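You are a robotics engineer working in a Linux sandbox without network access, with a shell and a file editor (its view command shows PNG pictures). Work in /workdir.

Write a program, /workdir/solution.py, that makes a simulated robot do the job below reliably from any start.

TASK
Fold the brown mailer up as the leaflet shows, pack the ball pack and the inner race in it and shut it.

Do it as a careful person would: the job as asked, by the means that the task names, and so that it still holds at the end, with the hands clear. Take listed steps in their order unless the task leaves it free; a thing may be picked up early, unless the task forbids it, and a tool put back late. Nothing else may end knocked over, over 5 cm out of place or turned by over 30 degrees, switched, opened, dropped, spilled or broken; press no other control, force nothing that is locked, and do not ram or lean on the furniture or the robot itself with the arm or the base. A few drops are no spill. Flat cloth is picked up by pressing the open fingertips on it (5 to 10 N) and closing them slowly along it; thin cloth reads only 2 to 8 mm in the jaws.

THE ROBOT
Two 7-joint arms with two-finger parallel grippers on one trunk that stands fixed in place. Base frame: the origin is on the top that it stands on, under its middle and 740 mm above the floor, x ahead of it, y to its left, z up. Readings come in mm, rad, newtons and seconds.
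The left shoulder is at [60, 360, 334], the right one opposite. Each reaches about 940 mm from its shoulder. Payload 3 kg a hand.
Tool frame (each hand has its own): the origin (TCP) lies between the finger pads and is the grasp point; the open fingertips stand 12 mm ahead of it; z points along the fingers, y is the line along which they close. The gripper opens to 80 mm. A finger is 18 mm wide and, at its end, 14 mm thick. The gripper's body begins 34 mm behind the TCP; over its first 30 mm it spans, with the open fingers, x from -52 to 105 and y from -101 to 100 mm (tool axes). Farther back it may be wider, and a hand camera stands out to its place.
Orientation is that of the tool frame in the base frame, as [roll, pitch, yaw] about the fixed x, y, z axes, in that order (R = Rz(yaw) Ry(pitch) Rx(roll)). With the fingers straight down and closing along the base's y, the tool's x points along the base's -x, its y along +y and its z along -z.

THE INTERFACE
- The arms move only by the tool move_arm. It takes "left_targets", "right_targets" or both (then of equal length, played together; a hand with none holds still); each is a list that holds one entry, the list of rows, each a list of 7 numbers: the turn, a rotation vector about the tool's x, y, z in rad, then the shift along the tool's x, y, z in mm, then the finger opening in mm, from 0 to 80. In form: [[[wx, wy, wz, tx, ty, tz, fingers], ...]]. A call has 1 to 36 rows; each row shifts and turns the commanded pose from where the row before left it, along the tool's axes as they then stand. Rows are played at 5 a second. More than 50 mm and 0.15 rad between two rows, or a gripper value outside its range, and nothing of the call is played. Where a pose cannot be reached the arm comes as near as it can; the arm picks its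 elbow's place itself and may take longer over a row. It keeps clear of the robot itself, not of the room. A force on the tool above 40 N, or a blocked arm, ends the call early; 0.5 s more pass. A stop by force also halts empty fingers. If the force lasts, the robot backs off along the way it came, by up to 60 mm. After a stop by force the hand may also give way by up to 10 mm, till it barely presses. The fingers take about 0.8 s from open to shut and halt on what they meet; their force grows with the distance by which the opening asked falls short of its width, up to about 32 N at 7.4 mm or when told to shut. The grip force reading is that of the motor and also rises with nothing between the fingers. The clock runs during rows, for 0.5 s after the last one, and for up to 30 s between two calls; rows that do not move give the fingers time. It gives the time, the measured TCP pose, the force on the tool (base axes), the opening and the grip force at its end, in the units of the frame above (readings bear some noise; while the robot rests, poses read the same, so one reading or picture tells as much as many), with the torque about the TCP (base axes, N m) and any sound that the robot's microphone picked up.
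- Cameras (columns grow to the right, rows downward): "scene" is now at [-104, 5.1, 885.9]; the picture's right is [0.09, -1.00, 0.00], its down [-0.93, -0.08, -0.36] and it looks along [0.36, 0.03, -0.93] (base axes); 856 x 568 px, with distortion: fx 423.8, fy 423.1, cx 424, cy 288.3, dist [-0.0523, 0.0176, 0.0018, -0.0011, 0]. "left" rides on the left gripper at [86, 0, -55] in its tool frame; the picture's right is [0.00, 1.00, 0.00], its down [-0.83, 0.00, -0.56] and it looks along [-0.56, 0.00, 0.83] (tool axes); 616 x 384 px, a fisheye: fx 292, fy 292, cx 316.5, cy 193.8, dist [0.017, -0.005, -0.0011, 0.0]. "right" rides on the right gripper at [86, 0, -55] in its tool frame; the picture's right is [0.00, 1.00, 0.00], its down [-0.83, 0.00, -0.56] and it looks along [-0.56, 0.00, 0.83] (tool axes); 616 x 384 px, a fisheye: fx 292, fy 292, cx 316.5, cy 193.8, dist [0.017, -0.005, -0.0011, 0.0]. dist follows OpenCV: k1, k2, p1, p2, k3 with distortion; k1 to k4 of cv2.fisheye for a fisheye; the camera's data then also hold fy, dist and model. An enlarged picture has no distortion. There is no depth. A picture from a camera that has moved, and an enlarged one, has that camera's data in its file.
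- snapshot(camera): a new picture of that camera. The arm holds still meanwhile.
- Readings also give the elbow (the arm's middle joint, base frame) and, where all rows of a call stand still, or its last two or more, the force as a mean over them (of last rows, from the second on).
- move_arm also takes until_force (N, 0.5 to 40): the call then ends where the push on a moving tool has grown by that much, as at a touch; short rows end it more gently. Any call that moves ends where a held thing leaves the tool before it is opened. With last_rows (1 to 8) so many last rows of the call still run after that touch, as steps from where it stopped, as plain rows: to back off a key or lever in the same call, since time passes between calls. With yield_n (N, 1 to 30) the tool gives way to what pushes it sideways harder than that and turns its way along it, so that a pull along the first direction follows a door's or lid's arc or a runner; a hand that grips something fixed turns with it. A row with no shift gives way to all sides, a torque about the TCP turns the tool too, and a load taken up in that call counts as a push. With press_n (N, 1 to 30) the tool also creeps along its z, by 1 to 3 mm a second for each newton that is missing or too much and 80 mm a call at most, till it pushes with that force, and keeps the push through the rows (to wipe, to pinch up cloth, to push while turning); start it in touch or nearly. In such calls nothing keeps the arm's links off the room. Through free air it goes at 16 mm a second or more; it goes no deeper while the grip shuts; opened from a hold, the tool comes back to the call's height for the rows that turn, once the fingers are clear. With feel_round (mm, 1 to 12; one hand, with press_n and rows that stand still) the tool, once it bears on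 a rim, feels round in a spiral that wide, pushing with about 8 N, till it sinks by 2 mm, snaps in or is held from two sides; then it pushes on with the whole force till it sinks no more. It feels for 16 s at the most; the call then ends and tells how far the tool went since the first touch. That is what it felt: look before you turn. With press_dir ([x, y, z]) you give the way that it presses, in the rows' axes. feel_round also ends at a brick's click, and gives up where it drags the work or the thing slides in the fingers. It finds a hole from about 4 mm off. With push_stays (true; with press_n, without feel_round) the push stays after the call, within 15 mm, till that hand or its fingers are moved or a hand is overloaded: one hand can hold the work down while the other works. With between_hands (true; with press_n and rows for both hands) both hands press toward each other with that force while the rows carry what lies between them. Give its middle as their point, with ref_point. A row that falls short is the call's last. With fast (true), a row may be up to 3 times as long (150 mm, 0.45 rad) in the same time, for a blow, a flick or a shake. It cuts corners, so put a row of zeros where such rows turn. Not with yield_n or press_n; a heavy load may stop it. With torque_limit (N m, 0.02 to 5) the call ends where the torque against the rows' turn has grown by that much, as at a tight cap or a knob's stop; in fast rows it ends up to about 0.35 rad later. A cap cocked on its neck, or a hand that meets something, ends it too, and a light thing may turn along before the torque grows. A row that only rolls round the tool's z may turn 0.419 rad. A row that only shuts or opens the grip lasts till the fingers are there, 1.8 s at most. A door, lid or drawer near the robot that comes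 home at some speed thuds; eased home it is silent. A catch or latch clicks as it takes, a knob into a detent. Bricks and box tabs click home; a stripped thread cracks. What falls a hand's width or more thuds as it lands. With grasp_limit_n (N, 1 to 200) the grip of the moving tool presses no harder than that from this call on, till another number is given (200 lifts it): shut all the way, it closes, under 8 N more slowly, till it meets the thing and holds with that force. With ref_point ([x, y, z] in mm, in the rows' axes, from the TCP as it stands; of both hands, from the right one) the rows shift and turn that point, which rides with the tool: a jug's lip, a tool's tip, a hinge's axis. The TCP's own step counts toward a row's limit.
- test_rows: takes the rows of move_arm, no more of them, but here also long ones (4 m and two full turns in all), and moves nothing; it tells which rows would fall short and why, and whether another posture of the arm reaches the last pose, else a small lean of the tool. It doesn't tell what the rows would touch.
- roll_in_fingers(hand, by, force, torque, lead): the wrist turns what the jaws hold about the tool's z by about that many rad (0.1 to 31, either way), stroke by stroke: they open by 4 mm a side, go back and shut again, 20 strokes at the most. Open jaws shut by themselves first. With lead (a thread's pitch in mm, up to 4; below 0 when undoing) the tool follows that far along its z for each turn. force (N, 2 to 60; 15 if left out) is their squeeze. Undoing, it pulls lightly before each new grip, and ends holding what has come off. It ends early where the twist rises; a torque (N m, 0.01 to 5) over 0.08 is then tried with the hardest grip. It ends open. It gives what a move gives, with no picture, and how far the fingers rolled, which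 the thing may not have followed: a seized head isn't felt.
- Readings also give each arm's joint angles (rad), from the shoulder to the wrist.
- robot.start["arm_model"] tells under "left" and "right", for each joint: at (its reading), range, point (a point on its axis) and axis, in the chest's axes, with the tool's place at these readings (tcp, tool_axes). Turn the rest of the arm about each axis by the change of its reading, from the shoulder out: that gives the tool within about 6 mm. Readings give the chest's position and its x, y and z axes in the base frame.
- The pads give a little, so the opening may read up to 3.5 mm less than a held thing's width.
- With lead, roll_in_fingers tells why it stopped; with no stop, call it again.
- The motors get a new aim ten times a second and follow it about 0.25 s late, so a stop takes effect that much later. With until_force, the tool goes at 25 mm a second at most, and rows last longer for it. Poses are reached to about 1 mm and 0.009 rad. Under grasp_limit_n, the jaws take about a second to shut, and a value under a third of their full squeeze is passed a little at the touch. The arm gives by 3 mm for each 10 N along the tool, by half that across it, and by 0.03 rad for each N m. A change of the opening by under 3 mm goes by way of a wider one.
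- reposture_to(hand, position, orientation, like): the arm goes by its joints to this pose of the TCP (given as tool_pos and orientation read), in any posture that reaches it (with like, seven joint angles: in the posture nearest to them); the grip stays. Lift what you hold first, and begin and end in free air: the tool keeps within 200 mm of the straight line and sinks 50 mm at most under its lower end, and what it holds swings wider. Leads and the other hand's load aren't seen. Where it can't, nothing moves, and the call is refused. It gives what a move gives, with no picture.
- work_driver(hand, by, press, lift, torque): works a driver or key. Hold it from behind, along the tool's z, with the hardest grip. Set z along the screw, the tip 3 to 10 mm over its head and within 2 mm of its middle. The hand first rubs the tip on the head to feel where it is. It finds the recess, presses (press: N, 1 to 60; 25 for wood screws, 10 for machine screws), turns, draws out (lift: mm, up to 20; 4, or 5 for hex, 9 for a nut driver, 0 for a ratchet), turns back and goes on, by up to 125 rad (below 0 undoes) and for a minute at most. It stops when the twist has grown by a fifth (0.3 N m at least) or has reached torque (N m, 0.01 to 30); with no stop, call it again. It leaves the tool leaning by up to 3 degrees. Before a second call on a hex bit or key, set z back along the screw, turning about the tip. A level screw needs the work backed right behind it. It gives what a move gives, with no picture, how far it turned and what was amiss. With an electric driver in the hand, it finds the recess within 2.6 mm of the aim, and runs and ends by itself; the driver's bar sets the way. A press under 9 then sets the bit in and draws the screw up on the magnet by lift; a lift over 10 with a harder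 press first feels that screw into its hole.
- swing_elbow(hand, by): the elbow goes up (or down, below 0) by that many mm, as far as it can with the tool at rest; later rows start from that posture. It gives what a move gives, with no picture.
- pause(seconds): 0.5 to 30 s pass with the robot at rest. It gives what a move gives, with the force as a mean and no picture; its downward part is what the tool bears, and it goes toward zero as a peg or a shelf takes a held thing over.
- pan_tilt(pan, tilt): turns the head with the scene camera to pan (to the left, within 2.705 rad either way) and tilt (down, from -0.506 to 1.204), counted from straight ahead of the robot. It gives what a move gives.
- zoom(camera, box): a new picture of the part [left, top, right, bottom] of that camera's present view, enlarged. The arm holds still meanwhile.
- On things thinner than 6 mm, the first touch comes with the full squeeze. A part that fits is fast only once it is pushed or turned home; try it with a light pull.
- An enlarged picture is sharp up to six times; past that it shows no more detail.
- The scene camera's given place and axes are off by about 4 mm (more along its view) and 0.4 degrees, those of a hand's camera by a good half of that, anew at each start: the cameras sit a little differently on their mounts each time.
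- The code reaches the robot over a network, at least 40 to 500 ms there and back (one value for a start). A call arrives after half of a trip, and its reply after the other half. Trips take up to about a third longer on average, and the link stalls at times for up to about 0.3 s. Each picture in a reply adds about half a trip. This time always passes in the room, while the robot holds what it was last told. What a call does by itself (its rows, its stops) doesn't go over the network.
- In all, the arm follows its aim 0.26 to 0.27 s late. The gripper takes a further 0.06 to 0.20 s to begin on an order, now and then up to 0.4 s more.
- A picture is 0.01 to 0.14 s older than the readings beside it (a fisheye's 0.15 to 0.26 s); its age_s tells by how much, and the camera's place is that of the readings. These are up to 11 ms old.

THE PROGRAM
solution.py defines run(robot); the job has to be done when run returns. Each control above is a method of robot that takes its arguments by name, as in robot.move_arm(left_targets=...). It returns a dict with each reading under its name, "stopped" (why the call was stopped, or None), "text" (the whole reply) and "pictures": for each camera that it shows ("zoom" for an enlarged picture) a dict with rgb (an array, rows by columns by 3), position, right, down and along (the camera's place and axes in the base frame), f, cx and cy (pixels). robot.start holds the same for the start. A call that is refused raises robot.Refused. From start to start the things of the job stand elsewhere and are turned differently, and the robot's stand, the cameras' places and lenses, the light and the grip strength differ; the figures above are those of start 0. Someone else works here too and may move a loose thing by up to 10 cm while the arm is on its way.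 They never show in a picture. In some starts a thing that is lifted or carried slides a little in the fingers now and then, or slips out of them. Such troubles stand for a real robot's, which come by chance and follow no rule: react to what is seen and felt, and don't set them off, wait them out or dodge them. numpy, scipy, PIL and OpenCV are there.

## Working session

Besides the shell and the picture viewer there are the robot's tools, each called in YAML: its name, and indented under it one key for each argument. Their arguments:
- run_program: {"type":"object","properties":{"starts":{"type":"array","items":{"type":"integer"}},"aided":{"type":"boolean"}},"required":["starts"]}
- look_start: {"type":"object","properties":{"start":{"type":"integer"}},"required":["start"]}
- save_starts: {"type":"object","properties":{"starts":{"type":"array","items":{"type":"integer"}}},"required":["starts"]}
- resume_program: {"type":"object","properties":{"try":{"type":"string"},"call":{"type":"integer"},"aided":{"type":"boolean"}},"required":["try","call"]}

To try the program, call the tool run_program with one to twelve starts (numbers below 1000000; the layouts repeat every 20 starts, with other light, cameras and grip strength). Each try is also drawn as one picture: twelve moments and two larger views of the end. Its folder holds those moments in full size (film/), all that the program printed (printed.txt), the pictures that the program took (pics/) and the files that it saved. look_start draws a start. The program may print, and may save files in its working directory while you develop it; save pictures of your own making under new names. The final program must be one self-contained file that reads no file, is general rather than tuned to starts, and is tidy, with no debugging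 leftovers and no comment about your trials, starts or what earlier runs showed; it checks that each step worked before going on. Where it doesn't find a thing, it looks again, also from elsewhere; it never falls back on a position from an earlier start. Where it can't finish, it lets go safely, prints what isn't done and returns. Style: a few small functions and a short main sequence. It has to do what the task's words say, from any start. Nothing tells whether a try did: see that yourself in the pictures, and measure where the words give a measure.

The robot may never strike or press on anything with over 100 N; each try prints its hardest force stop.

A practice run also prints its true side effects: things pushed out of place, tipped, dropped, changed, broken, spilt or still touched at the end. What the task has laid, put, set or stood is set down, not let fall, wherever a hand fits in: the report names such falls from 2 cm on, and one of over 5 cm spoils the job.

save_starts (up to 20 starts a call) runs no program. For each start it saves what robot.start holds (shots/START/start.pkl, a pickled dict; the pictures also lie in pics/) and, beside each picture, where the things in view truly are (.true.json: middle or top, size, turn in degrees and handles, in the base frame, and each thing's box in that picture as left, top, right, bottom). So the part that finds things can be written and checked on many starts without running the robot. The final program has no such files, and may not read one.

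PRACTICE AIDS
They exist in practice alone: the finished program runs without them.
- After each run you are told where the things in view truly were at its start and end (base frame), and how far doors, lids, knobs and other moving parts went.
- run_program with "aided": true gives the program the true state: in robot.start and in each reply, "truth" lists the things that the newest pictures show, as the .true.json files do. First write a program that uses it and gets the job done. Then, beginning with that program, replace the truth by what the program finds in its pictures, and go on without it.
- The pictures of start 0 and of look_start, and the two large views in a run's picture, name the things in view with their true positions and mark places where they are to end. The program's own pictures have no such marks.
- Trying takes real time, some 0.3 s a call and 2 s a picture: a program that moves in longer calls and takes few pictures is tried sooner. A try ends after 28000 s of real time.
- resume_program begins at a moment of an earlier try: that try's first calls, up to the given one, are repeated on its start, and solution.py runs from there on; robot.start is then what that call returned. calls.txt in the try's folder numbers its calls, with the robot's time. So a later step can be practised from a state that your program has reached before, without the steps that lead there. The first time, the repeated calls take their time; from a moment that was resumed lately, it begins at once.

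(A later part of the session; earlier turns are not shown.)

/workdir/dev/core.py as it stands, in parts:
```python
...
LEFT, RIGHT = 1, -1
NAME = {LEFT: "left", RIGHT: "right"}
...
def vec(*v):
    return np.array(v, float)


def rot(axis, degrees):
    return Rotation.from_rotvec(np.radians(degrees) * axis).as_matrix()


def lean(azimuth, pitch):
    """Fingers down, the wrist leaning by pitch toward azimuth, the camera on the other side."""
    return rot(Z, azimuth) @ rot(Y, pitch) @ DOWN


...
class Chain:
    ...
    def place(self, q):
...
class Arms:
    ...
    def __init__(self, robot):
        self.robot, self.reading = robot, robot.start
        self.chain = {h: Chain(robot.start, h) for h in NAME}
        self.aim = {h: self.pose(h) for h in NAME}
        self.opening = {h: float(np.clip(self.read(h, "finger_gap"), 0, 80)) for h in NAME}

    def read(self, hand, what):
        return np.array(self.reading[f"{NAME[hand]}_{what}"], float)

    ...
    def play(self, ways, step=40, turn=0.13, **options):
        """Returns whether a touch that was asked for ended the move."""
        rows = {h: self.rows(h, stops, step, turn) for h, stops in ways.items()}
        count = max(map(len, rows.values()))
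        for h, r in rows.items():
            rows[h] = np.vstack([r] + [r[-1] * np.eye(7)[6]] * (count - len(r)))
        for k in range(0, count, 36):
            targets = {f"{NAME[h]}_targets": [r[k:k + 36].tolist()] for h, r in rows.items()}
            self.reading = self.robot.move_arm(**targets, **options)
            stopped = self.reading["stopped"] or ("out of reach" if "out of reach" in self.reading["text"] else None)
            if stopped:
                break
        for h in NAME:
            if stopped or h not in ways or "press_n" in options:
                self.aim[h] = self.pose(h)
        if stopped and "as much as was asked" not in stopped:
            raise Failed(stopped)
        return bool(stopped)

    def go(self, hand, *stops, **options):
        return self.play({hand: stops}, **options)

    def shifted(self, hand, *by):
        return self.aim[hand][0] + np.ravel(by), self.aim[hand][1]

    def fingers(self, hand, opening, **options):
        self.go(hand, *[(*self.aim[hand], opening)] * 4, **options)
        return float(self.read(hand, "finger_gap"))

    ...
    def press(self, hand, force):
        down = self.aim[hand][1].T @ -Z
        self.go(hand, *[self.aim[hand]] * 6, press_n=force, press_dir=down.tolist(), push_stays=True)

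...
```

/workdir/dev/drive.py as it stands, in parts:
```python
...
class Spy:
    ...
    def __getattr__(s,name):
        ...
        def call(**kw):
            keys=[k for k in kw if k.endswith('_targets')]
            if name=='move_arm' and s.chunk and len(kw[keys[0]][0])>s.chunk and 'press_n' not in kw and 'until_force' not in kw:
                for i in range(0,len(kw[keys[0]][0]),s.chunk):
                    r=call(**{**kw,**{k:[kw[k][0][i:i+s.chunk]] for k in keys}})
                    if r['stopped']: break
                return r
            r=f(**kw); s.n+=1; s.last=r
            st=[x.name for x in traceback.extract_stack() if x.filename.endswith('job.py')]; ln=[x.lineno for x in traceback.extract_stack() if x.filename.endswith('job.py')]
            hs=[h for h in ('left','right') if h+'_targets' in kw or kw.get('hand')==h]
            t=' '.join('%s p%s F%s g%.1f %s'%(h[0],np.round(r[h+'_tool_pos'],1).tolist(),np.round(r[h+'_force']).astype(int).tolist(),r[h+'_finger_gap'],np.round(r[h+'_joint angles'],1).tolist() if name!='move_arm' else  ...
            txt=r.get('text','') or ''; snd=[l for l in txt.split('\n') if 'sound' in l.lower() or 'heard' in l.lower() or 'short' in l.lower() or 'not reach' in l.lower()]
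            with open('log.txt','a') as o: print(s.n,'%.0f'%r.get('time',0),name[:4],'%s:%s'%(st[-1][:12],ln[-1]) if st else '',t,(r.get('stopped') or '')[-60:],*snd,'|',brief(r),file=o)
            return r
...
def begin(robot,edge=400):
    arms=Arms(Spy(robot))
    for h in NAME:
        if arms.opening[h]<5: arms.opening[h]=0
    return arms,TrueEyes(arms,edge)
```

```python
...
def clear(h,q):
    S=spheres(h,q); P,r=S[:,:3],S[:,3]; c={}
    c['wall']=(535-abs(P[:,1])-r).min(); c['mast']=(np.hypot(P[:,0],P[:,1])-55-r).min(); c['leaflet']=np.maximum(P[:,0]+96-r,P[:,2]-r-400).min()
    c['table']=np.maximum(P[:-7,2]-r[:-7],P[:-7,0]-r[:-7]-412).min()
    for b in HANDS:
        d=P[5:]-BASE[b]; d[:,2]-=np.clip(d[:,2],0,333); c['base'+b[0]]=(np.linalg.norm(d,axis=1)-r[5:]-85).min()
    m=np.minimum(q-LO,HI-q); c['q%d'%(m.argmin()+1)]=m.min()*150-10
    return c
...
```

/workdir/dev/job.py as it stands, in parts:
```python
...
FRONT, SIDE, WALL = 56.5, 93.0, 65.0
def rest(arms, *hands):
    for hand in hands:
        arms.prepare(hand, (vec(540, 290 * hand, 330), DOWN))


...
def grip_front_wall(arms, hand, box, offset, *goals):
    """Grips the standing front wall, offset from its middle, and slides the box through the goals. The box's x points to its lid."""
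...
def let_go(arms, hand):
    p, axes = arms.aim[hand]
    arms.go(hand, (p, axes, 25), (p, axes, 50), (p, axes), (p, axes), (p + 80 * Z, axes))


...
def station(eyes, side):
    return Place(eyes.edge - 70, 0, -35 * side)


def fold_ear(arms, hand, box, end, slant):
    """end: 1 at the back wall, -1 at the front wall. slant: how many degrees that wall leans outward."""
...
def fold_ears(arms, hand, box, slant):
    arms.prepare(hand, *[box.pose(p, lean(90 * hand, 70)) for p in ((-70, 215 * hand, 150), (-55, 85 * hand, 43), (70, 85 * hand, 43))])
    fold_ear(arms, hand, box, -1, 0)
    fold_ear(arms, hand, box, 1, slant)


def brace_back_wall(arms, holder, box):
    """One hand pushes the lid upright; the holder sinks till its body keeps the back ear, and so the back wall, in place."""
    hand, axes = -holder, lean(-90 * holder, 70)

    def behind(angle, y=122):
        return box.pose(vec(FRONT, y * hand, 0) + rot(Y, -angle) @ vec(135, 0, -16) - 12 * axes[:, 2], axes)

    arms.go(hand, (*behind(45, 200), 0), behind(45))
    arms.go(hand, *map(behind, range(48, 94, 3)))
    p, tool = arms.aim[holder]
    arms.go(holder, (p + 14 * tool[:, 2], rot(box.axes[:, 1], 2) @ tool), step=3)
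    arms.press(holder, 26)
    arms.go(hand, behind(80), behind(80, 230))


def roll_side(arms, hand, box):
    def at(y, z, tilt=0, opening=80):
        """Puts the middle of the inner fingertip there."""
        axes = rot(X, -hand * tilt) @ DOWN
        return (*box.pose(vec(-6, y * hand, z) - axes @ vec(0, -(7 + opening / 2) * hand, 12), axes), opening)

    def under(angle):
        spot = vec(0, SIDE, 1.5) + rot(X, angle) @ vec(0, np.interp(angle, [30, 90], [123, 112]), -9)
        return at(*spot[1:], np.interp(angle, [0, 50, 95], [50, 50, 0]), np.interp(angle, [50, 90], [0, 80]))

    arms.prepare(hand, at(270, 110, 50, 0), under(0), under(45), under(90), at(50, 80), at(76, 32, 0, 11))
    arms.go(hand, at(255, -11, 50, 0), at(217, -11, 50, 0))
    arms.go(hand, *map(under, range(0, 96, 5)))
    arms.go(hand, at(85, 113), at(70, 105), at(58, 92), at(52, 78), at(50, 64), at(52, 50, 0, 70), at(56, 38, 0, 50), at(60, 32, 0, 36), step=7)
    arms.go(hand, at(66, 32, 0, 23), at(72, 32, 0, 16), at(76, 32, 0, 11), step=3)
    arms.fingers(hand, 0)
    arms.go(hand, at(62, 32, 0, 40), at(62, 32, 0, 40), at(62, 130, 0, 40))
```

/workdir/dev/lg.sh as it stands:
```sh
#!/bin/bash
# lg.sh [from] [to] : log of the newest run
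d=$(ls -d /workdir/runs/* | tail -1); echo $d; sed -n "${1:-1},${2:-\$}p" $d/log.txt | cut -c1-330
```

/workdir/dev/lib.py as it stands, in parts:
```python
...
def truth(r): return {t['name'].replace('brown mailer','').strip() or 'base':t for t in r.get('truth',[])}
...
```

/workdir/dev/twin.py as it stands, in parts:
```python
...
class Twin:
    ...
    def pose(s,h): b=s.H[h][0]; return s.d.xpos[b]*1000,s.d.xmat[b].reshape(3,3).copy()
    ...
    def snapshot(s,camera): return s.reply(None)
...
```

View /workdir/runs/030_start0/film.png

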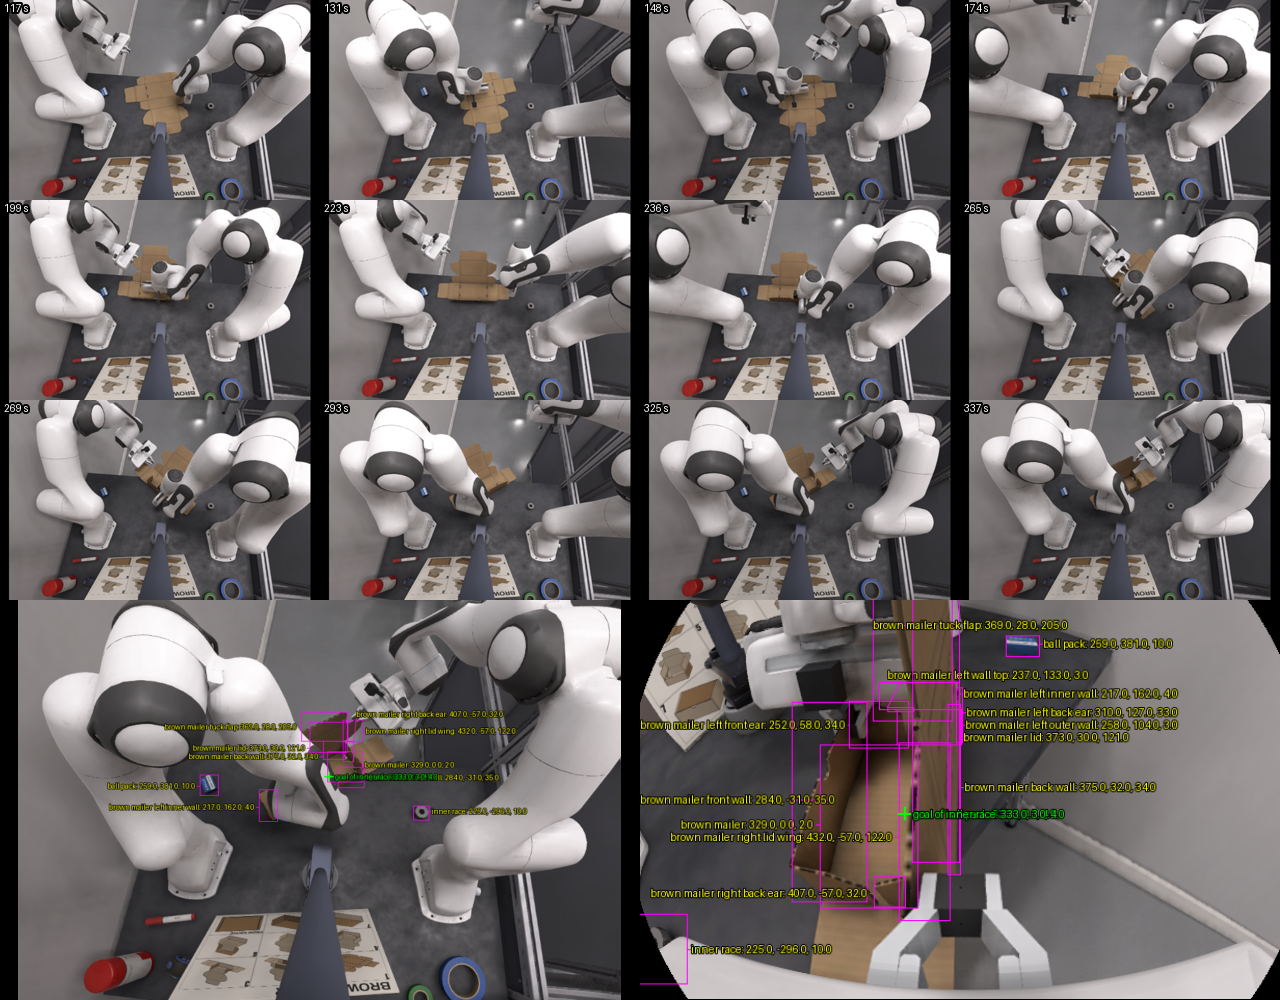

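```bash
cd /workdir/dev; python - <<'E'
s=open('job.py').read()
s=s.replace("""    arms.go(holder, (p + 14 * tool[:, 2], rot(box.axes[:, 1], 2) @ tool), step=3)
    arms.press(holder, 26)
""","""    tool = rot(box.axes[:, 1], 2) @ tool
    arms.go(holder, *[(p + 1.5 * box.axes[:, 0], tool)] * 4, grasp_limit_n=4)
    arms.go(holder, arms.shifted(holder, 22 * tool[:, 2]), step=1.5, until_force=16)
    arms.fingers(holder, 0, grasp_limit_n=200)
    arms.press(holder, 26)
""")
open('job.py','w').write(s)
E
cd ..; cat > solution.py <<'E'
import sys; sys.path.insert(0,'/workdir/dev')
from drive import *
def run(robot):
    arms,eyes=begin(robot)
    try:
        b=eyes.box(); print(b.at,b.heading)
        fold_ear(arms,LEFT,station(eyes,LEFT),1,44)
        let_go(arms,RIGHT); rest(arms,LEFT,RIGHT)
        box=station(eyes,RIGHT); grip_front_wall(arms,LEFT,eyes.box(),76,box); eyes.box()
        fold_ears(arms,RIGHT,box,28); eyes.box()
        arms.robot.chunk=6
        brace_back_wall(arms,LEFT,box); eyes.box(); arms.robot.snapshot(camera='right')
        roll_side(arms,RIGHT,box)
        arms.robot.snapshot(camera='right')
        let_go(arms,LEFT); rest(arms,LEFT,RIGHT)
    except Failed as e: print('FAILED',e)
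    eyes.box()
E
```

```text
(no output)
```

resume_program:
  try: "029_start0"
  call: 101
  aided: true

```text
start 0: the program ran to its end; ended at 360 s after 37 calls; force stops 1, the hardest at 44 N; side effects: parcel front is still touched; parcel left back ear is still touched; picture: runs/031_start0/film.png
truly, at the start (base frame, mm): brown mailer middle [230.0, -18.0, 2.0], turned 71.0 degrees; ball pack middle [259.0, 381.0, 10.0], turned 33.0 degrees; brown mailer inside top [226.0, -16.0, 3.0], turned 71.0 degrees; inner race middle [225.0, -296.0, 10.0], turned 119.0 degrees; brown mailer front wall middle [314.0, -46.0, 2.0], turned to 0.0 degrees (shut 90.0, open 0.0); brown mailer right front ear middle [350.0, 63.0, 2.0], turned to -0.0 degrees (shut 90.0, open 0.0); brown mailer left front ear middle [276.0, -155.0, 2.0], turned to -0.0 degrees (shut 90.0, open 0.0); brown mailer right inner wall middle [293.0, 169.0, 2.0], turned to 0.0 degrees (shut 90.0, open 0.0); brown mailer right wall top middle [282.0, 136.0, 2.0], turned to 0.0 degrees (shut 90.0, open 0.0)
truly, at the end (base frame, mm): brown mailer middle [330.0, 5.0, 2.0], turned -55.0 degrees; ball pack middle [259.0, 381.0, 10.0], turned 33.0 degrees; brown mailer inside top [333.0, 7.0, 3.0], turned -55.0 degrees; inner race middle [225.0, -296.0, 10.0], turned 119.0 degrees; brown mailer left front ear middle [252.0, 61.0, 33.0], turned to 87.0 degrees (shut 90.0, open 0.0); brown mailer front wall middle [284.0, -28.0, 34.0], turned to 90.4 degrees (shut 90.0, open 0.0); brown mailer right lid wing middle [474.0, -23.0, 113.0], turned to 1.3 degrees (shut 90.0, open 0.0); brown mailer left outer wall middle [257.0, 107.0, 2.0], turned to 0.6 degrees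 (shut 90.0, open 0.0); brown mailer left back ear middle [314.0, 104.0, 40.0], turned to 89.9 degrees (shut 90.0, open 0.0); brown mailer left wall top middle [236.0, 136.0, 2.0], turned to 0.9 degrees (shut 90.0, open 0.0); brown mailer left inner wall middle [216.0, 165.0, 4.0], turned to 0.9 degrees (shut 90.0, open 0.0); brown mailer right back ear middle [420.0, -44.0, 40.0], turned to 87.1 degrees (shut 90.0, open 0.0); brown mailer back wall middle [386.0, 45.0, 32.0], turned to 67.9 degrees (shut 90.0, open 0.0); brown mailer right inner wall middle [444.0, -156.0, 3.0], turned to 0.4 degrees (shut 90.0, open 0.0); brown mailer right wall top middle [424.0, -127.0, 2.0], turned to 0.5 degrees (shut 90.0, open 0.0); brown mailer right front ear middle [358.0, -89.0, 33.0], turned to 84.4 degrees (shut 90.0, open 0.0)
truly, parts that move: brown mailer front wall turns from 90 (shut) to 0 (open) degrees: 0 at the start, 0 to 92 on the way, 90.4 at the end; brown mailer right front ear turns from 90 (shut) to 0 (open) degrees: -0 at the start, -0 to 158.6 on the way, 84.4 at the end; brown mailer left front ear turns from 90 (shut) to 0 (open) degrees: -0 at the start, -0 to 87.4 on the way, 87 at the end; brown mailer right inner wall turns from 90 (shut) to 0 (open) degrees: 0 at the start, 0 to 0.4 on the way, 0.4 at the end; brown mailer right wall top turns from 90 (shut) to 0 (open) degrees: 0 at the start, 0 to 0.6 on the way, 0.5 at the end; brown mailer left back ear turns from 90 (shut) to 0 (open) degrees: -1.5 at the start, -1.5 to 166.6 on the way, 89.9 at the end; brown mailer left wall top turns from 90 (shut) to 0 (open) degrees: 0.5 at the start, 0.5 to 1 on the way, 0.9 at the end; brown mailer left inner wall turns from 90 (shut) to 0 (open) degrees: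 0 at the start, 0 to 1.1 on the way, 0.9 at the end
[332.   4.   0.] -37.0
FAILED stopped in row 4 (left hand): the force on the tool passed its limit at 44 N (the readings are from after the stop); the commanded pose is now the measured one
```

```bash
cd /workdir; dev/lg.sh | cut -c1-220
```

```text
/workdir/runs/031_start0
1 0 snap    | F89 lw7 lfe87 B46 @332,4,6 y233 t2
2 271 move fold_ear:132 l p[509.3,45.7,43.6] F[0,0,0] g0.1   | F89 lw7 B46 lfe87 @332,4,6 y233 t2
3 275 move fold_ear:133 l p[409.3,77.0,42.9] F[1,0,0] g0.1   | lbe90 lfe87 F89 lw7 B92 @332,3,4 y233 t1
4 278 move fold_ear:135 l p[451.6,17.5,43.4] F[0,2,0] g66.5   | lbe131 F89 lw7 B56 lfe87 @332,2,4 y232 t1
5 281 move fold_ear:136 l p[452.0,17.5,43.8] F[1,1,1] g24.0   | lbe167 F88 lw8 B54 lfe87 @332,1,3 y232 t1
6 284 move fold_ear:137 l p[518.5,113.6,43.5] F[0,1,0] g0.0   | F88 lbe90 lw8 B54 lfe87 @331,3,3 y233 t2
7 287 move let_go:90 r p[254.4,-5.2,135.5] F[0,1,0] g49.8   | lbe90 F64 lw8 lfe87 B54 @335,0,2 y235 t0
8 289 repo rest:8 l p[540.3,289.8,330.4] F[0,0,0] g0.0 [0.1,-0.2,0.0,2.3,0.0,1.0,0.1]  | F64 lfe87 B54 lbe90 @335,0,2 y235 t0
9 293 repo rest:8 r p[539.4,-290.4,329.7] F[1,-1,0] g49.8 [0.2,-0.2,-0.0,2.3,0.0,1.0,0.1]  | lw8 lfe87 lbe90 B54 @335,0,2 y235 t0
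10 0 snap    | lw8 lfe87 lbe90 B54 @335,0,2 y235 t0
11 298 repo grip_front_w:81 l p[313.7,89.2,259.9] F[1,-1,0] g0.0 [0.2,-0.5,0.5,2.7,0.5,0.9,-1.8]  | lfe87 F64 lbe90 lw8 B54 @335,0,2 y235 t0
12 301 move grip_front_w:82 l p[323.1,100.7,49.5] F[0,0,-1] g50.4   | lfe87 F64 lbe90 B54 lw8 @335,0,2 y235 t0
13 303 move grip_front_w:83 l p[323.5,100.6,51.2] F[0,1,6] g2.8   | lfe87 F90 lbe90 B55 lw8 @327,7,2 y235 t0
14 308 move grip_front_w:85 l p[240.9,28.8,50.8] F[1,0,2] g2.8   | lfe87 F90 lbe90 B56 lw8 @330,1,2 y305 t0
15 0 snap    | lfe87 F90 lbe90 B56 lw8 @330,1,2 y305 t0
16 311 repo fold_ears:141 r p[396.2,-215.9,150.3] F[0,0,0] g49.8 [-0.0,0.3,-0.0,2.4,0.9,1.5,0.3]  | lfe87 F90 lbe90 B57 lw8 @330,1,2 y305 t0
17 313 move fold_ear:132 r p[340.4,-162.9,42.6] F[0,1,1] g0.1   | lfe87 F90 lbe90 B58 @329,1,2 y305 t0
18 316 move fold_ear:133 r p[374.4,-101.6,43.1] F[2,0,1] g0.1   | rfe86 lfe87 F90 lbe90 B59 @329,0,2 y305 t0
19 318 move fold_ear:135 r p[333.8,-99.1,43.0] F[1,0,0] g66.4   | rfe121 lfe87 F90 lbe90 B60 @329,1,2 y305 t0
20 322 move fold_ear:136 r p[333.8,-98.4,43.3] F[-1,1,0] g11.2   | rfe159 lfe87 F90 lbe90 B60 @329,0,2 y305 t0
21 325 move fold_ear:137 r p[401.3,-195.9,42.8] F[0,0,-1] g0.0   | lfe87 F90 lbe90 rfe85 B60 @329,1,2 y305 t0
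22 327 move fold_ear:132 r p[496.5,-55.8,42.8] F[0,1,0] g0.0   | lfe87 F90 lbe90 rfe85 @329,1,2 y305 t0
23 331 move fold_ear:133 r p[410.0,-76.7,42.7] F[1,0,0] g0.0   | rbe85 lfe87 rfe85 F90 lbe90 B89 @329,1,2 y305 t0
24 334 move fold_ear:135 r p[438.2,-26.3,43.1] F[0,-1,0] g65.6   | rbe121 lfe87 F90 B63 rfe85 lbe90 @329,1,2 y305 t0
25 337 move fold_ear:136 r p[438.1,-26.0,43.5] F[0,-1,-1] g17.5   | rbe162 lfe87 F90 B67 rfe85 lbe90 @330,2,2 y306 t0
26 340 move fold_ear:137 r p[505.8,-122.4,42.9] F[0,0,1] g0.0   | lfe87 F90 lbe90 rbe87 B62 @329,1,2 y305 t0
27 0 snap    | lfe87 F90 lbe90 rbe87 B62 @329,1,2 y305 t0
28 343 move brace_back_w:153 r p[540.5,-15.6,89.5] F[1,0,-1] g0.0   | lfe87 F90 lbe90 rbe87 B62 rfe84 @329,1,2 y305 t0
29 345 move brace_back_w:154 r p[514.3,-34.2,117.5] F[1,0,-1] g0.0   | lfe87 F90 lbe90 rbe87 B65 rfe84 @329,1,2 y305 t0
30 347 move brace_back_w:154 r p[483.2,-55.9,135.6] F[0,0,0] g0.0   | lfe87 F90 lbe90 rbe87 B81 lw8 @329,1,2 y305 t0
31 348 move brace_back_w:154 r p[459.8,-72.7,140.4] F[1,-1,0] g0.0   | lfe87 rw3 F90 lbe90 rbe87 lw8 B91 @329,0,2 y305 t0
32 350 move brace_back_w:157 l p[242.5,29.7,50.3] F[0,0,0] g3.0   | lfe87 rw3 F92 lbe90 rbe87 lw8 B91 @330,1,2 y305 t0
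33 354 move brace_back_w:158 l p[243.0,27.7,34.8] F[0,0,1] g3.3  ose now lies on the row's line, as far along as the tool got | lfe87 F91 lbe90 rbe87 B91 lw8 @329,1,2 y305 t0
34 356 move brace_back_w:159 l p[242.8,27.1,34.8] F[-1,0,1] g2.8   | lfe87 F92 lbe90 rbe87 B92 lw8 @329,1,2 y305 t0
35 358 move brace_back_w:160 l p[242.6,27.4,34.7] F[-3,2,28] g2.9   | lfe87 F92 lbe90 rbe87 B91 lw8 rfe84 @329,1,2 y305 t0
36 359 move brace_back_w:161 r p[513.4,-95.4,135.7] F[-1,-2,0] g0.0   after the stop); the commanded pose is now the measured one | lfe87 F90 lbe90 B79 rbe87 lw8 @329,2,2 y305 t0
37 0 snap    | lfe87 F90 lbe90 rbe87 B68 rfe84 @330,4,2 y305 t0
```

```bash
cd /workdir/dev; python - <<'E'
s=open('job.py').read()
s=s.replace("def brace_back_wall(arms, holder, box):","def brace_back_wall(arms, holder, box, force=18):")
s=s.replace("""    arms.fingers(holder, 0, grasp_limit_n=200)
    arms.press(holder, 26)
""","""    arms.go(holder, arms.shifted(holder, 0, 0, 0.8))
    arms.fingers(holder, 0, grasp_limit_n=200)
    arms.press(holder, force)
""")
s=s.replace("""    tool = rot(box.axes[:, 1], 2) @ tool
    arms.go(holder, *[(p + 1.5 * box.axes[:, 0], tool)] * 4, grasp_limit_n=4)""","""    p, tool = box.pose((-FRONT + 1.5, 76 * holder, 48), rot(Y, 2.5) @ lean(-90 * holder, -10))
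    arms.go(holder, *[(p, tool)] * 4, grasp_limit_n=4)""")
s=s.replace("    p, tool = arms.aim[holder]\n","")
open('job.py','w').write(s)
E
cd ..; cat > solution.py <<'E'
import sys; sys.path.insert(0,'/workdir/dev')
from drive import *
def run(robot):
    arms,eyes=begin(robot)
    try:
        b=eyes.box(); print(b.at,b.heading)
        fold_ear(arms,LEFT,station(eyes,LEFT),1,44)
        let_go(arms,RIGHT); rest(arms,LEFT,RIGHT)
        box=station(eyes,RIGHT); grip_front_wall(arms,LEFT,eyes.box(),76,box); eyes.box()
        fold_ears(arms,RIGHT,box,28); eyes.box()
        arms.robot.chunk=6
        for f in (18,10):
            try: brace_back_wall(arms,LEFT,box,f); eyes.box(); arms.robot.snapshot(camera='right'); break
            except Failed as e: print(f,e); arms.go(RIGHT,box.pose((150,-200,130),lean(-90,70)))
        roll_side(arms,RIGHT,box)
        arms.robot.snapshot(camera='right')
        let_go(arms,LEFT); rest(arms,LEFT,RIGHT)
    except Failed as e: print('FAILED',e)
    eyes.box()
E
```

```text
(no output)
```

resume_program:
  try: "029_start0"
  call: 101
  aided: true

```text
start 0: the program ran to its end; ended at 419 s after 65 calls; force stops 2, the hardest at 40 N; side effects: none; picture: runs/032_start0/film.png
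truly, at the start (base frame, mm): brown mailer middle [230.0, -18.0, 2.0], turned 71.0 degrees; ball pack middle [259.0, 381.0, 10.0], turned 33.0 degrees; brown mailer inside top [226.0, -16.0, 3.0], turned 71.0 degrees; inner race middle [225.0, -296.0, 10.0], turned 119.0 degrees; brown mailer front wall middle [314.0, -46.0, 2.0], turned to 0.0 degrees (shut 90.0, open 0.0); brown mailer right front ear middle [350.0, 63.0, 2.0], turned to -0.0 degrees (shut 90.0, open 0.0); brown mailer left front ear middle [276.0, -155.0, 2.0], turned to -0.0 degrees (shut 90.0, open 0.0); brown mailer right inner wall middle [293.0, 169.0, 2.0], turned to 0.0 degrees (shut 90.0, open 0.0); brown mailer right wall top middle [282.0, 136.0, 2.0], turned to 0.0 degrees (shut 90.0, open 0.0)
truly, at the end (base frame, mm): brown mailer middle [329.0, 2.0, 2.0], turned -55.0 degrees; ball pack middle [259.0, 381.0, 10.0], turned 33.0 degrees; brown mailer inside top [333.0, 4.0, 3.0], turned -55.0 degrees; inner race middle [225.0, -296.0, 10.0], turned 119.0 degrees; brown mailer tuck flap middle [458.0, 92.0, 179.0], turned to 0.0 degrees (shut 90.0, open 0.0); brown mailer left lid wing middle [361.0, 154.0, 108.0], turned to 7.8 degrees (shut 90.0, open 0.0); brown mailer lid middle [424.0, 68.0, 106.0], turned to -0.1 degrees (shut 90.0, open 0.0); brown mailer right wall top middle [406.0, -108.0, 55.0], turned to 34.1 degrees (shut 90.0, open 0.0); brown mailer right lid wing middle [484.0, -19.0, 106.0], turned to 1.4 degrees (shut 90.0, open 0.0); brown mailer right inner wall middle [391.0, -86.0, 74.0], turned to 66.0 degrees (shut 90.0, open 0.0); brown mailer right outer wall middle [394.0, -91.0, 27.0], turned to 50.6 degrees (shut 90.0, open 0.0); brown mailer right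 back ear middle [423.0, -45.0, 41.0], turned to 85.2 degrees (shut 90.0, open 0.0); brown mailer right front ear middle [343.0, -101.0, 40.0], turned to 84.2 degrees (shut 90.0, open 0.0); brown mailer left back ear middle [316.0, 109.0, 41.0], turned to 78.2 degrees (shut 90.0, open 0.0); brown mailer back wall middle [389.0, 44.0, 30.0], turned to 60.5 degrees (shut 90.0, open 0.0)
truly, parts that move: brown mailer front wall turns from 90 (shut) to 0 (open) degrees: 0 at the start, 0 to 92.2 on the way, 64 at the end; brown mailer right front ear turns from 90 (shut) to 0 (open) degrees: -0 at the start, -0 to 157.1 on the way, 84.2 at the end; brown mailer left front ear turns from 90 (shut) to 0 (open) degrees: -0 at the start, -0 to 87.4 on the way, 85.2 at the end; brown mailer right inner wall turns from 90 (shut) to 0 (open) degrees: 0 at the start, 0 to 120.6 on the way, 66 at the end; brown mailer right wall top turns from 90 (shut) to 0 (open) degrees: 0 at the start, 0 to 65.8 on the way, 34.1 at the end; brown mailer left back ear turns from 90 (shut) to 0 (open) degrees: -1.5 at the start, -1.5 to 167.8 on the way, 78.2 at the end; brown mailer left wall top turns from 90 (shut) to 0 (open) degrees: 0.5 at the start, 0.5 to 1 on the way, 0.8 at the end; brown mailer left inner wall turns from 90 (shut) to 0 (open) degrees: 0 at the start, 0 to 1.1 on the way, 0.9 at the end
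[332.   4.   0.] -37.0
18 stopped in row 3 (left hand): the force on the tool passed its limit at 40 N (the readings are from after the stop); the commanded pose is now the measured one
10 stopped in row 3 (left hand): the force on the tool passed its limit at 40 N (the readings are from after the stop); the commanded pose is now the measured one
```

```bash
cd /workdir; dev/lg.sh 26 | cut -c1-220
```

```text
/workdir/runs/032_start0
26 341 move fold_ear:137 r p[506.4,-121.6,42.6] F[1,0,0] g0.0   | lfe86 F90 lbe92 rbe85 B62 @330,2,2 y305 t0
27 0 snap    | lfe86 F90 lbe92 rbe85 B62 @330,2,2 y305 t0
28 344 move brace_back_w:153 r p[540.7,-14.8,89.1] F[0,0,0] g0.0   | lfe86 F90 lbe92 rbe85 B62 rfe84 @330,2,2 y305 t0
29 346 move brace_back_w:154 r p[515.5,-33.5,117.3] F[0,1,0] g0.0   | lfe86 F90 lbe92 rbe85 B64 rfe84 @330,2,2 y305 t0
30 348 move brace_back_w:154 r p[483.4,-55.3,135.8] F[1,-1,-2] g0.0   | lfe86 F90 lbe92 rbe85 B81 lw8 @330,2,2 y305 t0
31 349 move brace_back_w:154 r p[460.7,-71.5,140.2] F[1,-1,-1] g0.0   | lfe86 rw3 F90 lbe92 rbe85 lw8 B91 rfe84 @330,2,2 y305 t1
32 351 move brace_back_w:156 l p[241.0,31.5,48.2] F[-1,1,3] g3.2   | lfe86 rw3 F92 lbe92 rbe85 lw8 B91 @329,1,2 y305 t0
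33 354 move brace_back_w:157 l p[241.7,29.5,34.6] F[-2,-1,7] g3.1  ose now lies on the row's line, as far along as the tool got | lfe86 rw3 F91 lbe92 rbe85 B90 lw8 @329,2,2 y305 t0
34 355 move brace_back_w:158 l p[241.6,29.4,35.0] F[0,0,0] g3.2   | lfe86 rw2 F91 lbe90 rbe85 B90 lw8 @328,2,2 y305 t0
35 357 move brace_back_w:159 l p[241.4,28.5,34.9] F[0,0,0] g2.7   | lfe86 rw3 F92 lbe90 rbe85 B90 lw8 @328,1,2 y305 t0
36 358 move brace_back_w:160 l p[241.2,30.2,35.0] F[-2,2,1] g2.8   after the stop); the commanded pose is now the measured one | lfe86 rw4 F92 lbe90 rbe85 B90 lw8 @328,2,2 y304 t0
37 361 move  r p[568.0,-78.0,130.1] F[0,0,1] g0.0   | lfe86 F91 lbe90 B86 lw8 rfe84 rbe85 @329,3,2 y305 t0
38 362 move brace_back_w:153 r p[539.8,-15.3,88.2] F[1,-1,0] g0.0   | lfe86 F91 lbe90 B85 rbe85 lw8 rfe84 @328,3,2 y304 t0
39 364 move brace_back_w:154 r p[514.8,-33.7,117.4] F[-1,0,0] g0.0   | lfe86 F91 lbe89 B85 rbe85 lw8 rfe84 @328,3,2 y304 t0
40 366 move brace_back_w:154 r p[483.5,-56.2,136.0] F[0,0,0] g0.0   | lfe86 F91 lbe89 rbe85 B85 lw8 @328,4,2 y304 t0
41 368 move brace_back_w:154 r p[459.7,-71.6,140.6] F[-1,1,0] g0.0   | lfe86 F92 lbe89 rbe85 B90 lw8 @328,2,2 y304 t0
42 370 move brace_back_w:156 l p[241.6,30.6,47.2] F[0,-1,0] g3.3   | lfe86 rw5 F86 lbe89 rbe85 B92 L4 lw8 rfe84 @327,1,8 y303 t6
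43 373 move brace_back_w:157 l p[242.2,29.6,34.6] F[-2,0,8] g3.2  ose now lies on the row's line, as far along as the tool got | lfe86 F92 lbe89 rbe85 B90 lw8 @329,2,2 y305 t0
44 374 move brace_back_w:158 l p[242.0,28.9,35.1] F[-1,-1,2] g3.2   | lfe86 F92 lbe89 rbe85 B90 lw8 @328,1,2 y304 t0
45 376 move brace_back_w:159 l p[242.4,28.1,35.1] F[0,-1,-1] g2.6   | lfe86 rw3 F92 lbe87 rbe85 B91 lw8 @329,1,2 y305 t0
46 377 move brace_back_w:160 l p[241.4,28.8,34.5] F[0,0,0] g2.6   after the stop); the commanded pose is now the measured one | lfe86 rw3 F92 lbe86 rbe85 B90 lw8 @328,2,2 y305 t0
47 379 move  r p[568.6,-78.6,128.7] F[0,0,0] g0.0   | lfe86 F92 lbe86 B87 lw8 rfe84 rbe85 @328,3,2 y305 t0
48 382 repo roll_side:174 r p[487.7,-236.3,112.7] F[0,0,0] g0.0 [-0.3,0.4,0.4,2.2,0.6,1.1,-1.0]  | lfe86 F91 lbe86 B85 lw8 rfe84 @328,3,2 y305 t0
49 384 move roll_side:175 r p[457.7,-192.3,-9.7] F[0,-1,0] g0.0   | lfe86 F91 lbe86 B85 rfe84 lw8 @328,3,2 y305 t0
50 386 move roll_side:176 r p[452.4,-185.2,47.5] F[0,-2,-1] g0.0   | lfe86 ri8 rt8 F91 lbe87 ro16 rfe84 B85 rbe85 @328,3,2 y305 t0
51 389 move roll_side:176 r p[431.5,-154.6,93.3] F[0,0,-1] g10.0   | lfe86 ri5 rt6 F91 lbe86 ro48 rfe87 rbe85 B84 @328,4,2 y305 t0
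52 391 move roll_side:176 r p[414.8,-129.9,116.2] F[0,0,1] g70.1   | lfe86 ri5 rt5 F91 lbe86 ro79 rfe89 rbe88 B84 @327,4,2 y305 t0
53 392 move roll_side:176 r p[405.1,-118.1,125.7] F[0,0,0] g80.1   | lfe86 ri5 F91 rt6 lbe86 ro88 rfe89 rbe89 B84 @327,4,2 y305 t0
54 394 move roll_side:177 r p[390.9,-95.3,113.2] F[-1,-2,3] g80.1   | lfe86 rt32 ri12 F91 ro90 rfe90 rbe90 lbe83 B84 @327,5,2 y306 t0
55 397 move roll_side:177 r p[382.0,-83.6,84.9] F[-1,0,2] g79.9   | rt59 lfe86 ri28 ro90 rfe90 rbe93 F92 lbe79 B80 @329,3,2 y306 t0
56 399 move roll_side:177 r p[377.3,-77.2,55.7] F[-1,1,2] g59.6   | rt66 ro88 ri73 lfe86 rfe89 rbe89 F91 lbe79 B79 @329,2,2 y305 t0
57 400 move roll_side:177 r p[373.9,-72.7,43.4] F[-2,3,2] g35.9   | ro89 ri94 rt61 rfe90 lfe86 rbe89 F91 lbe79 B79 @328,1,2 y305 t0
58 403 move roll_side:178 r p[375.0,-74.2,42.5] F[-3,3,0] g13.2   | ri114 ro90 rt59 rfe90 lfe86 rbe90 F91 lbe78 B80 @329,1,2 y305 t0
59 405 move roll_side:179 r p[376.1,-75.1,42.5] F[-1,2,0] g8.4   | ri121 ro90 rt59 rfe90 lfe86 rbe90 F91 lbe78 B80 @329,2,2 y305 t0
60 407 move roll_side:180 r p[375.3,-75.0,141.4] F[0,0,-1] g40.0   | lfe86 ri66 F92 rt34 lbe78 rfe88 rbe85 ro51 @328,2,2 y305 t0
61 0 snap    | lfe86 ri66 F92 rt34 lbe78 rfe88 rbe85 ro51 @328,2,2 y305 t0
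62 410 move let_go:90 l p[241.1,28.2,113.1] F[0,0,-1] g49.5   | ri66 lfe85 rt34 rfe84 F64 rbe85 ro51 lbe78 @329,2,2 y305 t0
63 416 repo rest:8 l p[540.0,289.5,330.0] F[0,-1,0] g49.5 [-1.0,-0.4,1.1,2.3,0.4,1.1,-0.2]  | ri66 rt34 rfe84 rbe85 ro51 F64 B60 lfe85 lbe78 @329,2,2 y305 t0
64 418 repo rest:8 r p[540.6,-288.8,330.1] F[0,-1,0] g40.0 [0.1,-0.2,0.0,2.3,0.0,1.0,0.1]  | lw8 rt34 ri66 ro51 rbe85 rfe84 lbe78 B60 @329,2,2 y305 t0
65 0 snap    | lw8 rt34 ri66 ro51 rbe85 rfe84 lbe78 B60 @329,2,2 y305 t0
```

```bash
cd /workdir/dev
python - <<'E'
s=open('core.py').read()
s=s.replace("""        self.opening = {h: float(np.clip(self.read(h, "finger_gap"), 0, 80)) for h in NAME}
""","""        self.opening = {h: float(np.clip(self.read(h, "finger_gap"), 0, 80)) for h in NAME}
        self.bearing = set()
""")
s=s.replace("""        rows = {h: self.rows(h, stops, step, turn) for h, stops in ways.items()}
""","""        ways = {**{h: [self.aim[h]] for h in self.bearing}, **ways}
        rows = {h: self.rows(h, stops, step, turn) for h, stops in ways.items()}
""")
open('core.py','w').write(s)
s=open('job.py').read()
a=s.index("def brace_back_wall"); b=s.index("def roll_side")
s=s[:a]+'''def brace_back_wall(arms, holder, box, sink=1.5, tilt=1.5, squeeze=200):
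    """One hand pushes the lid upright; the holder sinks till its body keeps the back ear, and so the back wall, in place."""
    hand, axes = -holder, lean(-90 * holder, 70)

    def behind(angle, y=122):
        return box.pose(vec(FRONT, y * hand, 0) + rot(Y, -angle) @ vec(135, 0, -16) - 12 * axes[:, 2], axes)

    arms.go(hand, (*behind(45, 200), 0), behind(45))
    arms.go(hand, *map(behind, range(48, 94, 3)))
    p, tool = box.pose((-FRONT + 1.5, 76 * holder, 48), rot(Y, 2) @ lean(-90 * holder, -10))
    arms.go(holder, *[(p, tool)] * 4, grasp_limit_n=4)
    arms.go(holder, arms.shifted(holder, 22 * tool[:, 2]), step=1.5, until_force=8)
    p, tool = arms.shifted(holder, 0, 0, -sink)[0], rot(box.axes[:, 1], tilt) @ tool
    arms.go(holder, (p, tool), step=0.3)
    arms.fingers(holder, 0, grasp_limit_n=squeeze)
    arms.bearing.add(holder)
    arms.go(hand, behind(80), behind(80, 230))


'''+s[b:]
open('job.py','w').write(s)
s=open('drive.py').read()
s=s.replace("""F%s g%.1f %s'%(h[0],np.round(r[h+'_tool_pos'],1).tolist(),np.round(r[h+'_force']).astype(int).tolist(),""","""F%s g%.1f %s'%(h[0],np.round(r[h+'_tool_pos'],1).tolist(),str(np.round(r[h+'_force']).astype(int).tolist())+('T%.2f'%np.linalg.norm(r[h+'_wrist_torque']) if np.linalg.norm(r.get(h+'_wrist_torque',0))>0.15 else ''),""")
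s=s.replace("snd=[l for l in txt.split('\\n') if 'sound' in l.lower() or 'heard' in l.lower() or 'short' in l.lower() or 'not reach' in l.lower()]","snd=[l for l in txt.split('\\n') if any(w in l.lower() for w in ('sound','heard','short','not reach','click','micro'))]")
s=s.replace("(r.get('stopped') or '')[-60:]","(r.get('stopped') or '')[:75]")
open('drive.py','w').write(s)
E
cd ..; cat > solution.py <<'E'
import sys; sys.path.insert(0,'/workdir/dev')
from drive import *
def run(robot):
    arms,eyes=begin(robot)
    try:
        b=eyes.box(); print(b.at,b.heading)
        fold_ear(arms,LEFT,station(eyes,LEFT),1,44)
        let_go(arms,RIGHT); rest(arms,LEFT,RIGHT)
        box=station(eyes,RIGHT); grip_front_wall(arms,LEFT,eyes.box(),76,box); eyes.box()
        fold_ears(arms,RIGHT,box,28); eyes.box()
        arms.robot.chunk=8
        for kw in (dict(),dict(sink=1,tilt=2.5,squeeze=12)):
            try: 
                brace_back_wall(arms,LEFT,box,**kw); r=arms.robot.snapshot(camera='right'); B=lib.truth(r)['back wall']['now']; print(kw,B)
                if B>88: break
            except Failed as e: print(kw,e); arms.go(RIGHT,box.pose((150,-200,130),lean(-90,70)))
            if not kw: arms.bearing.clear()
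        roll_side(arms,RIGHT,box); print(arms.reading['text'])
        arms.robot.snapshot(camera='right'); arms.bearing.clear()
        let_go(arms,LEFT); rest(arms,LEFT,RIGHT)
    except Failed as e: print('FAILED',e)
    eyes.box()
E
```

```text
(no output)
```

resume_program:
  try: "029_start0"
  call: 101
  aided: true

```text
start 0: the program ran to its end; ended at 387 s after 50 calls; force stops 1, the hardest at 40 N; side effects: parcel front is still touched; picture: runs/033_start0/film.png
truly, at the start (base frame, mm): brown mailer middle [230.0, -18.0, 2.0], turned 71.0 degrees; ball pack middle [259.0, 381.0, 10.0], turned 33.0 degrees; brown mailer inside top [226.0, -16.0, 3.0], turned 71.0 degrees; inner race middle [225.0, -296.0, 10.0], turned 119.0 degrees; brown mailer front wall middle [314.0, -46.0, 2.0], turned to 0.0 degrees (shut 90.0, open 0.0); brown mailer right front ear middle [350.0, 63.0, 2.0], turned to -0.0 degrees (shut 90.0, open 0.0); brown mailer left front ear middle [276.0, -155.0, 2.0], turned to -0.0 degrees (shut 90.0, open 0.0); brown mailer right inner wall middle [293.0, 169.0, 2.0], turned to 0.0 degrees (shut 90.0, open 0.0); brown mailer right wall top middle [282.0, 136.0, 2.0], turned to 0.0 degrees (shut 90.0, open 0.0)
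truly, at the end (base frame, mm): brown mailer middle [327.0, 3.0, 2.0], turned -55.0 degrees; ball pack middle [259.0, 381.0, 10.0], turned 33.0 degrees; brown mailer inside top [330.0, 5.0, 3.0], turned -55.0 degrees; inner race middle [225.0, -296.0, 10.0], turned 119.0 degrees; brown mailer left front ear middle [250.0, 60.0, 32.0], turned to 87.0 degrees (shut 90.0, open 0.0); brown mailer right inner wall middle [389.0, -86.0, 75.0], turned to 67.3 degrees (shut 90.0, open 0.0); brown mailer front wall middle [282.0, -29.0, 34.0], turned to 92.4 degrees (shut 90.0, open 0.0); brown mailer left outer wall middle [254.0, 106.0, 2.0], turned to 0.4 degrees (shut 90.0, open 0.0); brown mailer right wall top middle [405.0, -108.0, 55.0], turned to 31.6 degrees (shut 90.0, open 0.0); brown mailer left back ear middle [312.0, 111.0, 40.0], turned to 74.0 degrees (shut 90.0, open 0.0); brown mailer left wall top middle [234.0, 135.0, 2.0], turned to 0.8 degrees (shut 90.0, open 0.0); brown mailer right front ear middle [354.0, -89.0, 32.0], turned to 88.3 degrees (shut 90.0, open 0.0); brown mailer right back ear middle [419.0, -44.0, 41.0], turned to 86.5 degrees (shut 90.0, open 0.0); brown mailer right outer wall middle [392.0, -91.0, 27.0], turned to 50.0 degrees (shut 90.0, open 0.0); brown mailer right lid wing middle [480.0, -19.0, 108.0], turned to 1.3 degrees (shut 90.0, open 0.0); brown mailer left inner wall middle [214.0, 164.0, 3.0], turned to 0.9 degrees (shut 90.0, open 0.0)
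truly, parts that move: brown mailer front wall turns from 90 (shut) to 0 (open) degrees: 0 at the start, 0 to 92.5 on the way, 92.4 at the end; brown mailer right front ear turns from 90 (shut) to 0 (open) degrees: -0 at the start, -0 to 156.8 on the way, 88.3 at the end; brown mailer left front ear turns from 90 (shut) to 0 (open) degrees: -0 at the start, -0 to 87.4 on the way, 87 at the end; brown mailer right inner wall turns from 90 (shut) to 0 (open) degrees: 0 at the start, 0 to 120.8 on the way, 67.3 at the end; brown mailer right wall top turns from 90 (shut) to 0 (open) degrees: 0 at the start, 0 to 61.2 on the way, 31.6 at the end; brown mailer left back ear turns from 90 (shut) to 0 (open) degrees: -1.5 at the start, -1.5 to 168.2 on the way, 74 at the end; brown mailer left wall top turns from 90 (shut) to 0 (open) degrees: 0.5 at the start, 0.5 to 1 on the way, 0.8 at the end; brown mailer left inner wall turns from 90 (shut) to 0 (open) degrees: 0 at the start, 0 to 1.1 on the way, 0.9 at the end
[332.   4.   0.] -37.0
{} 89.9
time: 383.9
left_tool_pos: [240.9, 29.1, 34.4]
left_orientation: [-3.075, 0.175, 2.192]
left_force: [-7.9, 1.2, 37.0]
left_wrist_torque: [0.47, 0.3, 0.03]
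left_finger_gap: 3.0
left_gripper_force: 32.2
left_joint angles: [0.665, 0.393, 0.579, 2.726, 1.059, -0.216, -0.833]
left_elbow: [178.0, 210.5, 603.5]
right_tool_pos: [376.6, -75.8, 140.5]
right_orientation: [-3.138, 0.0, -2.527]
right_force: [0.1, 1.1, -0.4]
right_wrist_torque: [-0.02, 0.04, -0.01]
right_finger_gap: 40.0
right_gripper_force: 0.1
right_joint angles: [0.328, 0.012, 0.401, 2.648, -0.019, 0.483, 0.133]
right_elbow: [124.8, -304.1, 649.1]
left joints allow a turn about the tool's z of: [5.061, -1.222]
right joints allow a turn about the tool's z of: [1.92, -3.665]
chest position: [0.1, 0.2, 334.0]
chest axes: [[1.0, -0.0001, -0.0003], [0.0001, 1.0, -0.0002], [0.0003, 0.0002, 1.0]]
head pan, tilt: [0.091, 1.203]
stops so far: 2, the hardest at 42 N
FAILED stopped in row 1 (left hand): the force on the tool passed its limit at 40 N (the readings are from after the stop); the commanded pose is now the measured one
```

```bash
cd /workdir; dev/lg.sh 27 | cut -c1-260
```

```text
/workdir/runs/033_start0
27 0 snap    | lfe87 F90 lbe92 rbe88 B62 @329,1,2 y305 t0
28 342 move brace_back_w:153 r p[541.1,-14.6,89.3] F[1,0,1] g0.0   | lfe87 F90 lbe92 rbe88 B62 rfe83 @329,2,2 y305 t0
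29 345 move brace_back_w:154 r p[505.1,-40.0,124.9] F[0,-1,0] g0.0   | lfe87 F90 lbe92 rbe88 B70 lw8 @329,2,2 y305 t0
30 347 move brace_back_w:154 r p[461.0,-71.6,140.5] F[0,-1,0] g0.0   | lfe87 rw3 F91 lbe92 rbe88 lw8 B90 rfe83 @329,1,3 y305 t1
31 349 move brace_back_w:156 l p[241.0,31.4,48.3] F[0,1,3] g2.9   | lfe87 rw3 F92 lbe92 rbe88 lw8 B91 @329,2,2 y305 t0
32 352 move brace_back_w:157 l p[241.9,29.9,34.6] F[-1,0,0] g3.1  stopped in row 12 (left hand): the force on the tool changed by as much as  | lfe87 F91 lbe92 rbe88 B90 lw8 @329,2,2 y304 t0
33 354 move brace_back_w:159 l p[241.4,30.7,34.9] F[-4,-2,12]T1.16 g3.2   | lfe87 F91 lbe90 rbe88 B90 lw8 @328,3,2 y304 t0
34 356 move brace_back_w:160 l p[241.3,31.1,34.9] F[-1,1,7]T0.96 g2.6   | lfe87 F92 lbe92 rbe88 B90 lw8 @328,3,2 y305 t0
35 357 move brace_back_w:162 l p[241.4,30.9,35.1] F[-2,1,4]T0.59 g2.6  r p[547.0,-143.6,134.7] F[-1,0,1] g0.0   | lfe87 F92 lbe93 B90 lw8 rfe83 @328,3,2 y305 t0
36 0 snap    | lfe87 F92 lbe93 B90 lw8 rfe83 @329,4,2 y305 t0
37 362 repo roll_side:175 r p[487.2,-236.2,112.3] F[-1,0,0] g0.0 [-0.2,0.4,0.2,2.2,0.7,1.2,-1.1]  | lfe87 F92 lbe93 B89 lw8 rfe83 @329,4,2 y305 t0
38 363 move roll_side:176 l p[242.1,31.4,34.9] F[1,3,8]T1.18 g2.9  r p[459.2,-192.2,-8.9] F[0,0,1] g0.0   | lfe87 F92 lbe93 B89 lw8 rfe83 @329,5,2 y305 t0
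39 366 move roll_side:177 l p[241.4,31.1,35.3] F[-2,2,7]T1.15 g2.9  r p[447.0,-177.4,65.3] F[0,-2,0]T0.19 g0.0   | lfe87 ri7 rt8 F91 lbe94 ro25 rfe84 B89 rbe88 @329,5,2 y306 t0
40 368 move roll_side:177 l p[241.6,32.0,35.3] F[2,2,6]T0.74 g2.9  r p[420.6,-138.6,109.6] F[1,-2,0] g49.6   | lfe87 ri5 rt5 F92 lbe92 ro67 rfe89 rbe88 B88 @329,5,3 y306 t1
41 370 move roll_side:177 l p[241.2,32.0,35.2] F[1,-4,10]T0.62 g2.9  r p[405.7,-117.5,125.4] F[0,0,0] g79.6   | lfe87 ri5 F92 rt6 lbe91 ro88 rfe89 rbe89 B88 @328,5,2 y306 t0
42 372 move roll_side:178 l p[241.3,30.3,35.2] F[1,2,0]T0.37 g2.9  r p[385.5,-89.5,104.1] F[1,-1,2] g79.6   | lfe87 rt48 ri12 F92 ro90 rfe90 rbe90 lbe75 B80 @328,4,2 y306 t0
43 375 move roll_side:178 l p[241.4,30.1,35.1] F[0,0,3]T0.46 g3.0  r p[379.6,-80.9,65.8] F[0,0,3] g73.2   | rt61 lfe87 ro90 ri64 rfe90 rbe91 F91 lbe75 B81 @328,4,2 y305 t0
44 377 move roll_side:178 l p[241.8,29.8,34.7] F[-1,0,14]T0.48 g3.0  r p[374.2,-72.9,43.1] F[-2,2,3] g36.1   | ro89 ri97 rt61 rfe90 lfe87 rbe89 F91 lbe75 B79 @329,3,2 y305 t0
45 379 move roll_side:179 l p[242.5,28.5,34.6] F[1,-5,8]T0.65 g3.0  r p[374.7,-74.4,42.6] F[-3,4,0]T0.19 g13.3   | ri114 ro90 rfe90 rt59 lfe87 rbe90 F91 lbe75 B80 @329,2,2 y305 t0
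46 381 move roll_side:180 l p[242.3,28.9,34.6] F[1,-4,8]T0.59 g3.0  r p[376.0,-75.1,42.4] F[-3,2,0]T0.28 g8.6   | ri121 ro90 rfe90 rt59 lfe87 rbe90 F91 lbe74 B80 @329,2,2 y305 t0
47 384 move roll_side:181 l p[240.9,29.1,34.4] F[-8,1,37]T0.56 g3.0  r p[376.6,-75.8,140.5] F[0,1,0] g40.0   | lfe87 ri68 F92 rt32 lbe74 rfe88 rbe86 ro51 @327,2,2 y305 t0
48 0 snap    | lfe87 ri68 F92 rt32 lbe74 rfe88 rbe86 ro50 @327,3,2 y305 t0
49 386 move let_go:90 l p[239.6,30.3,34.5] F[-1,0,5] g16.7  stopped in row 1 (left hand): the force on the tool passed its limit at 40  | lfe87 ri67 F89 rt32 lbe74 rfe85 rbe86 ro50 @327,4,2 y305 t0
50 0 snap    | lfe87 ri67 F88 rt32 rfe85 lbe74 rbe86 ro50 @328,5,2 y306 t0
```

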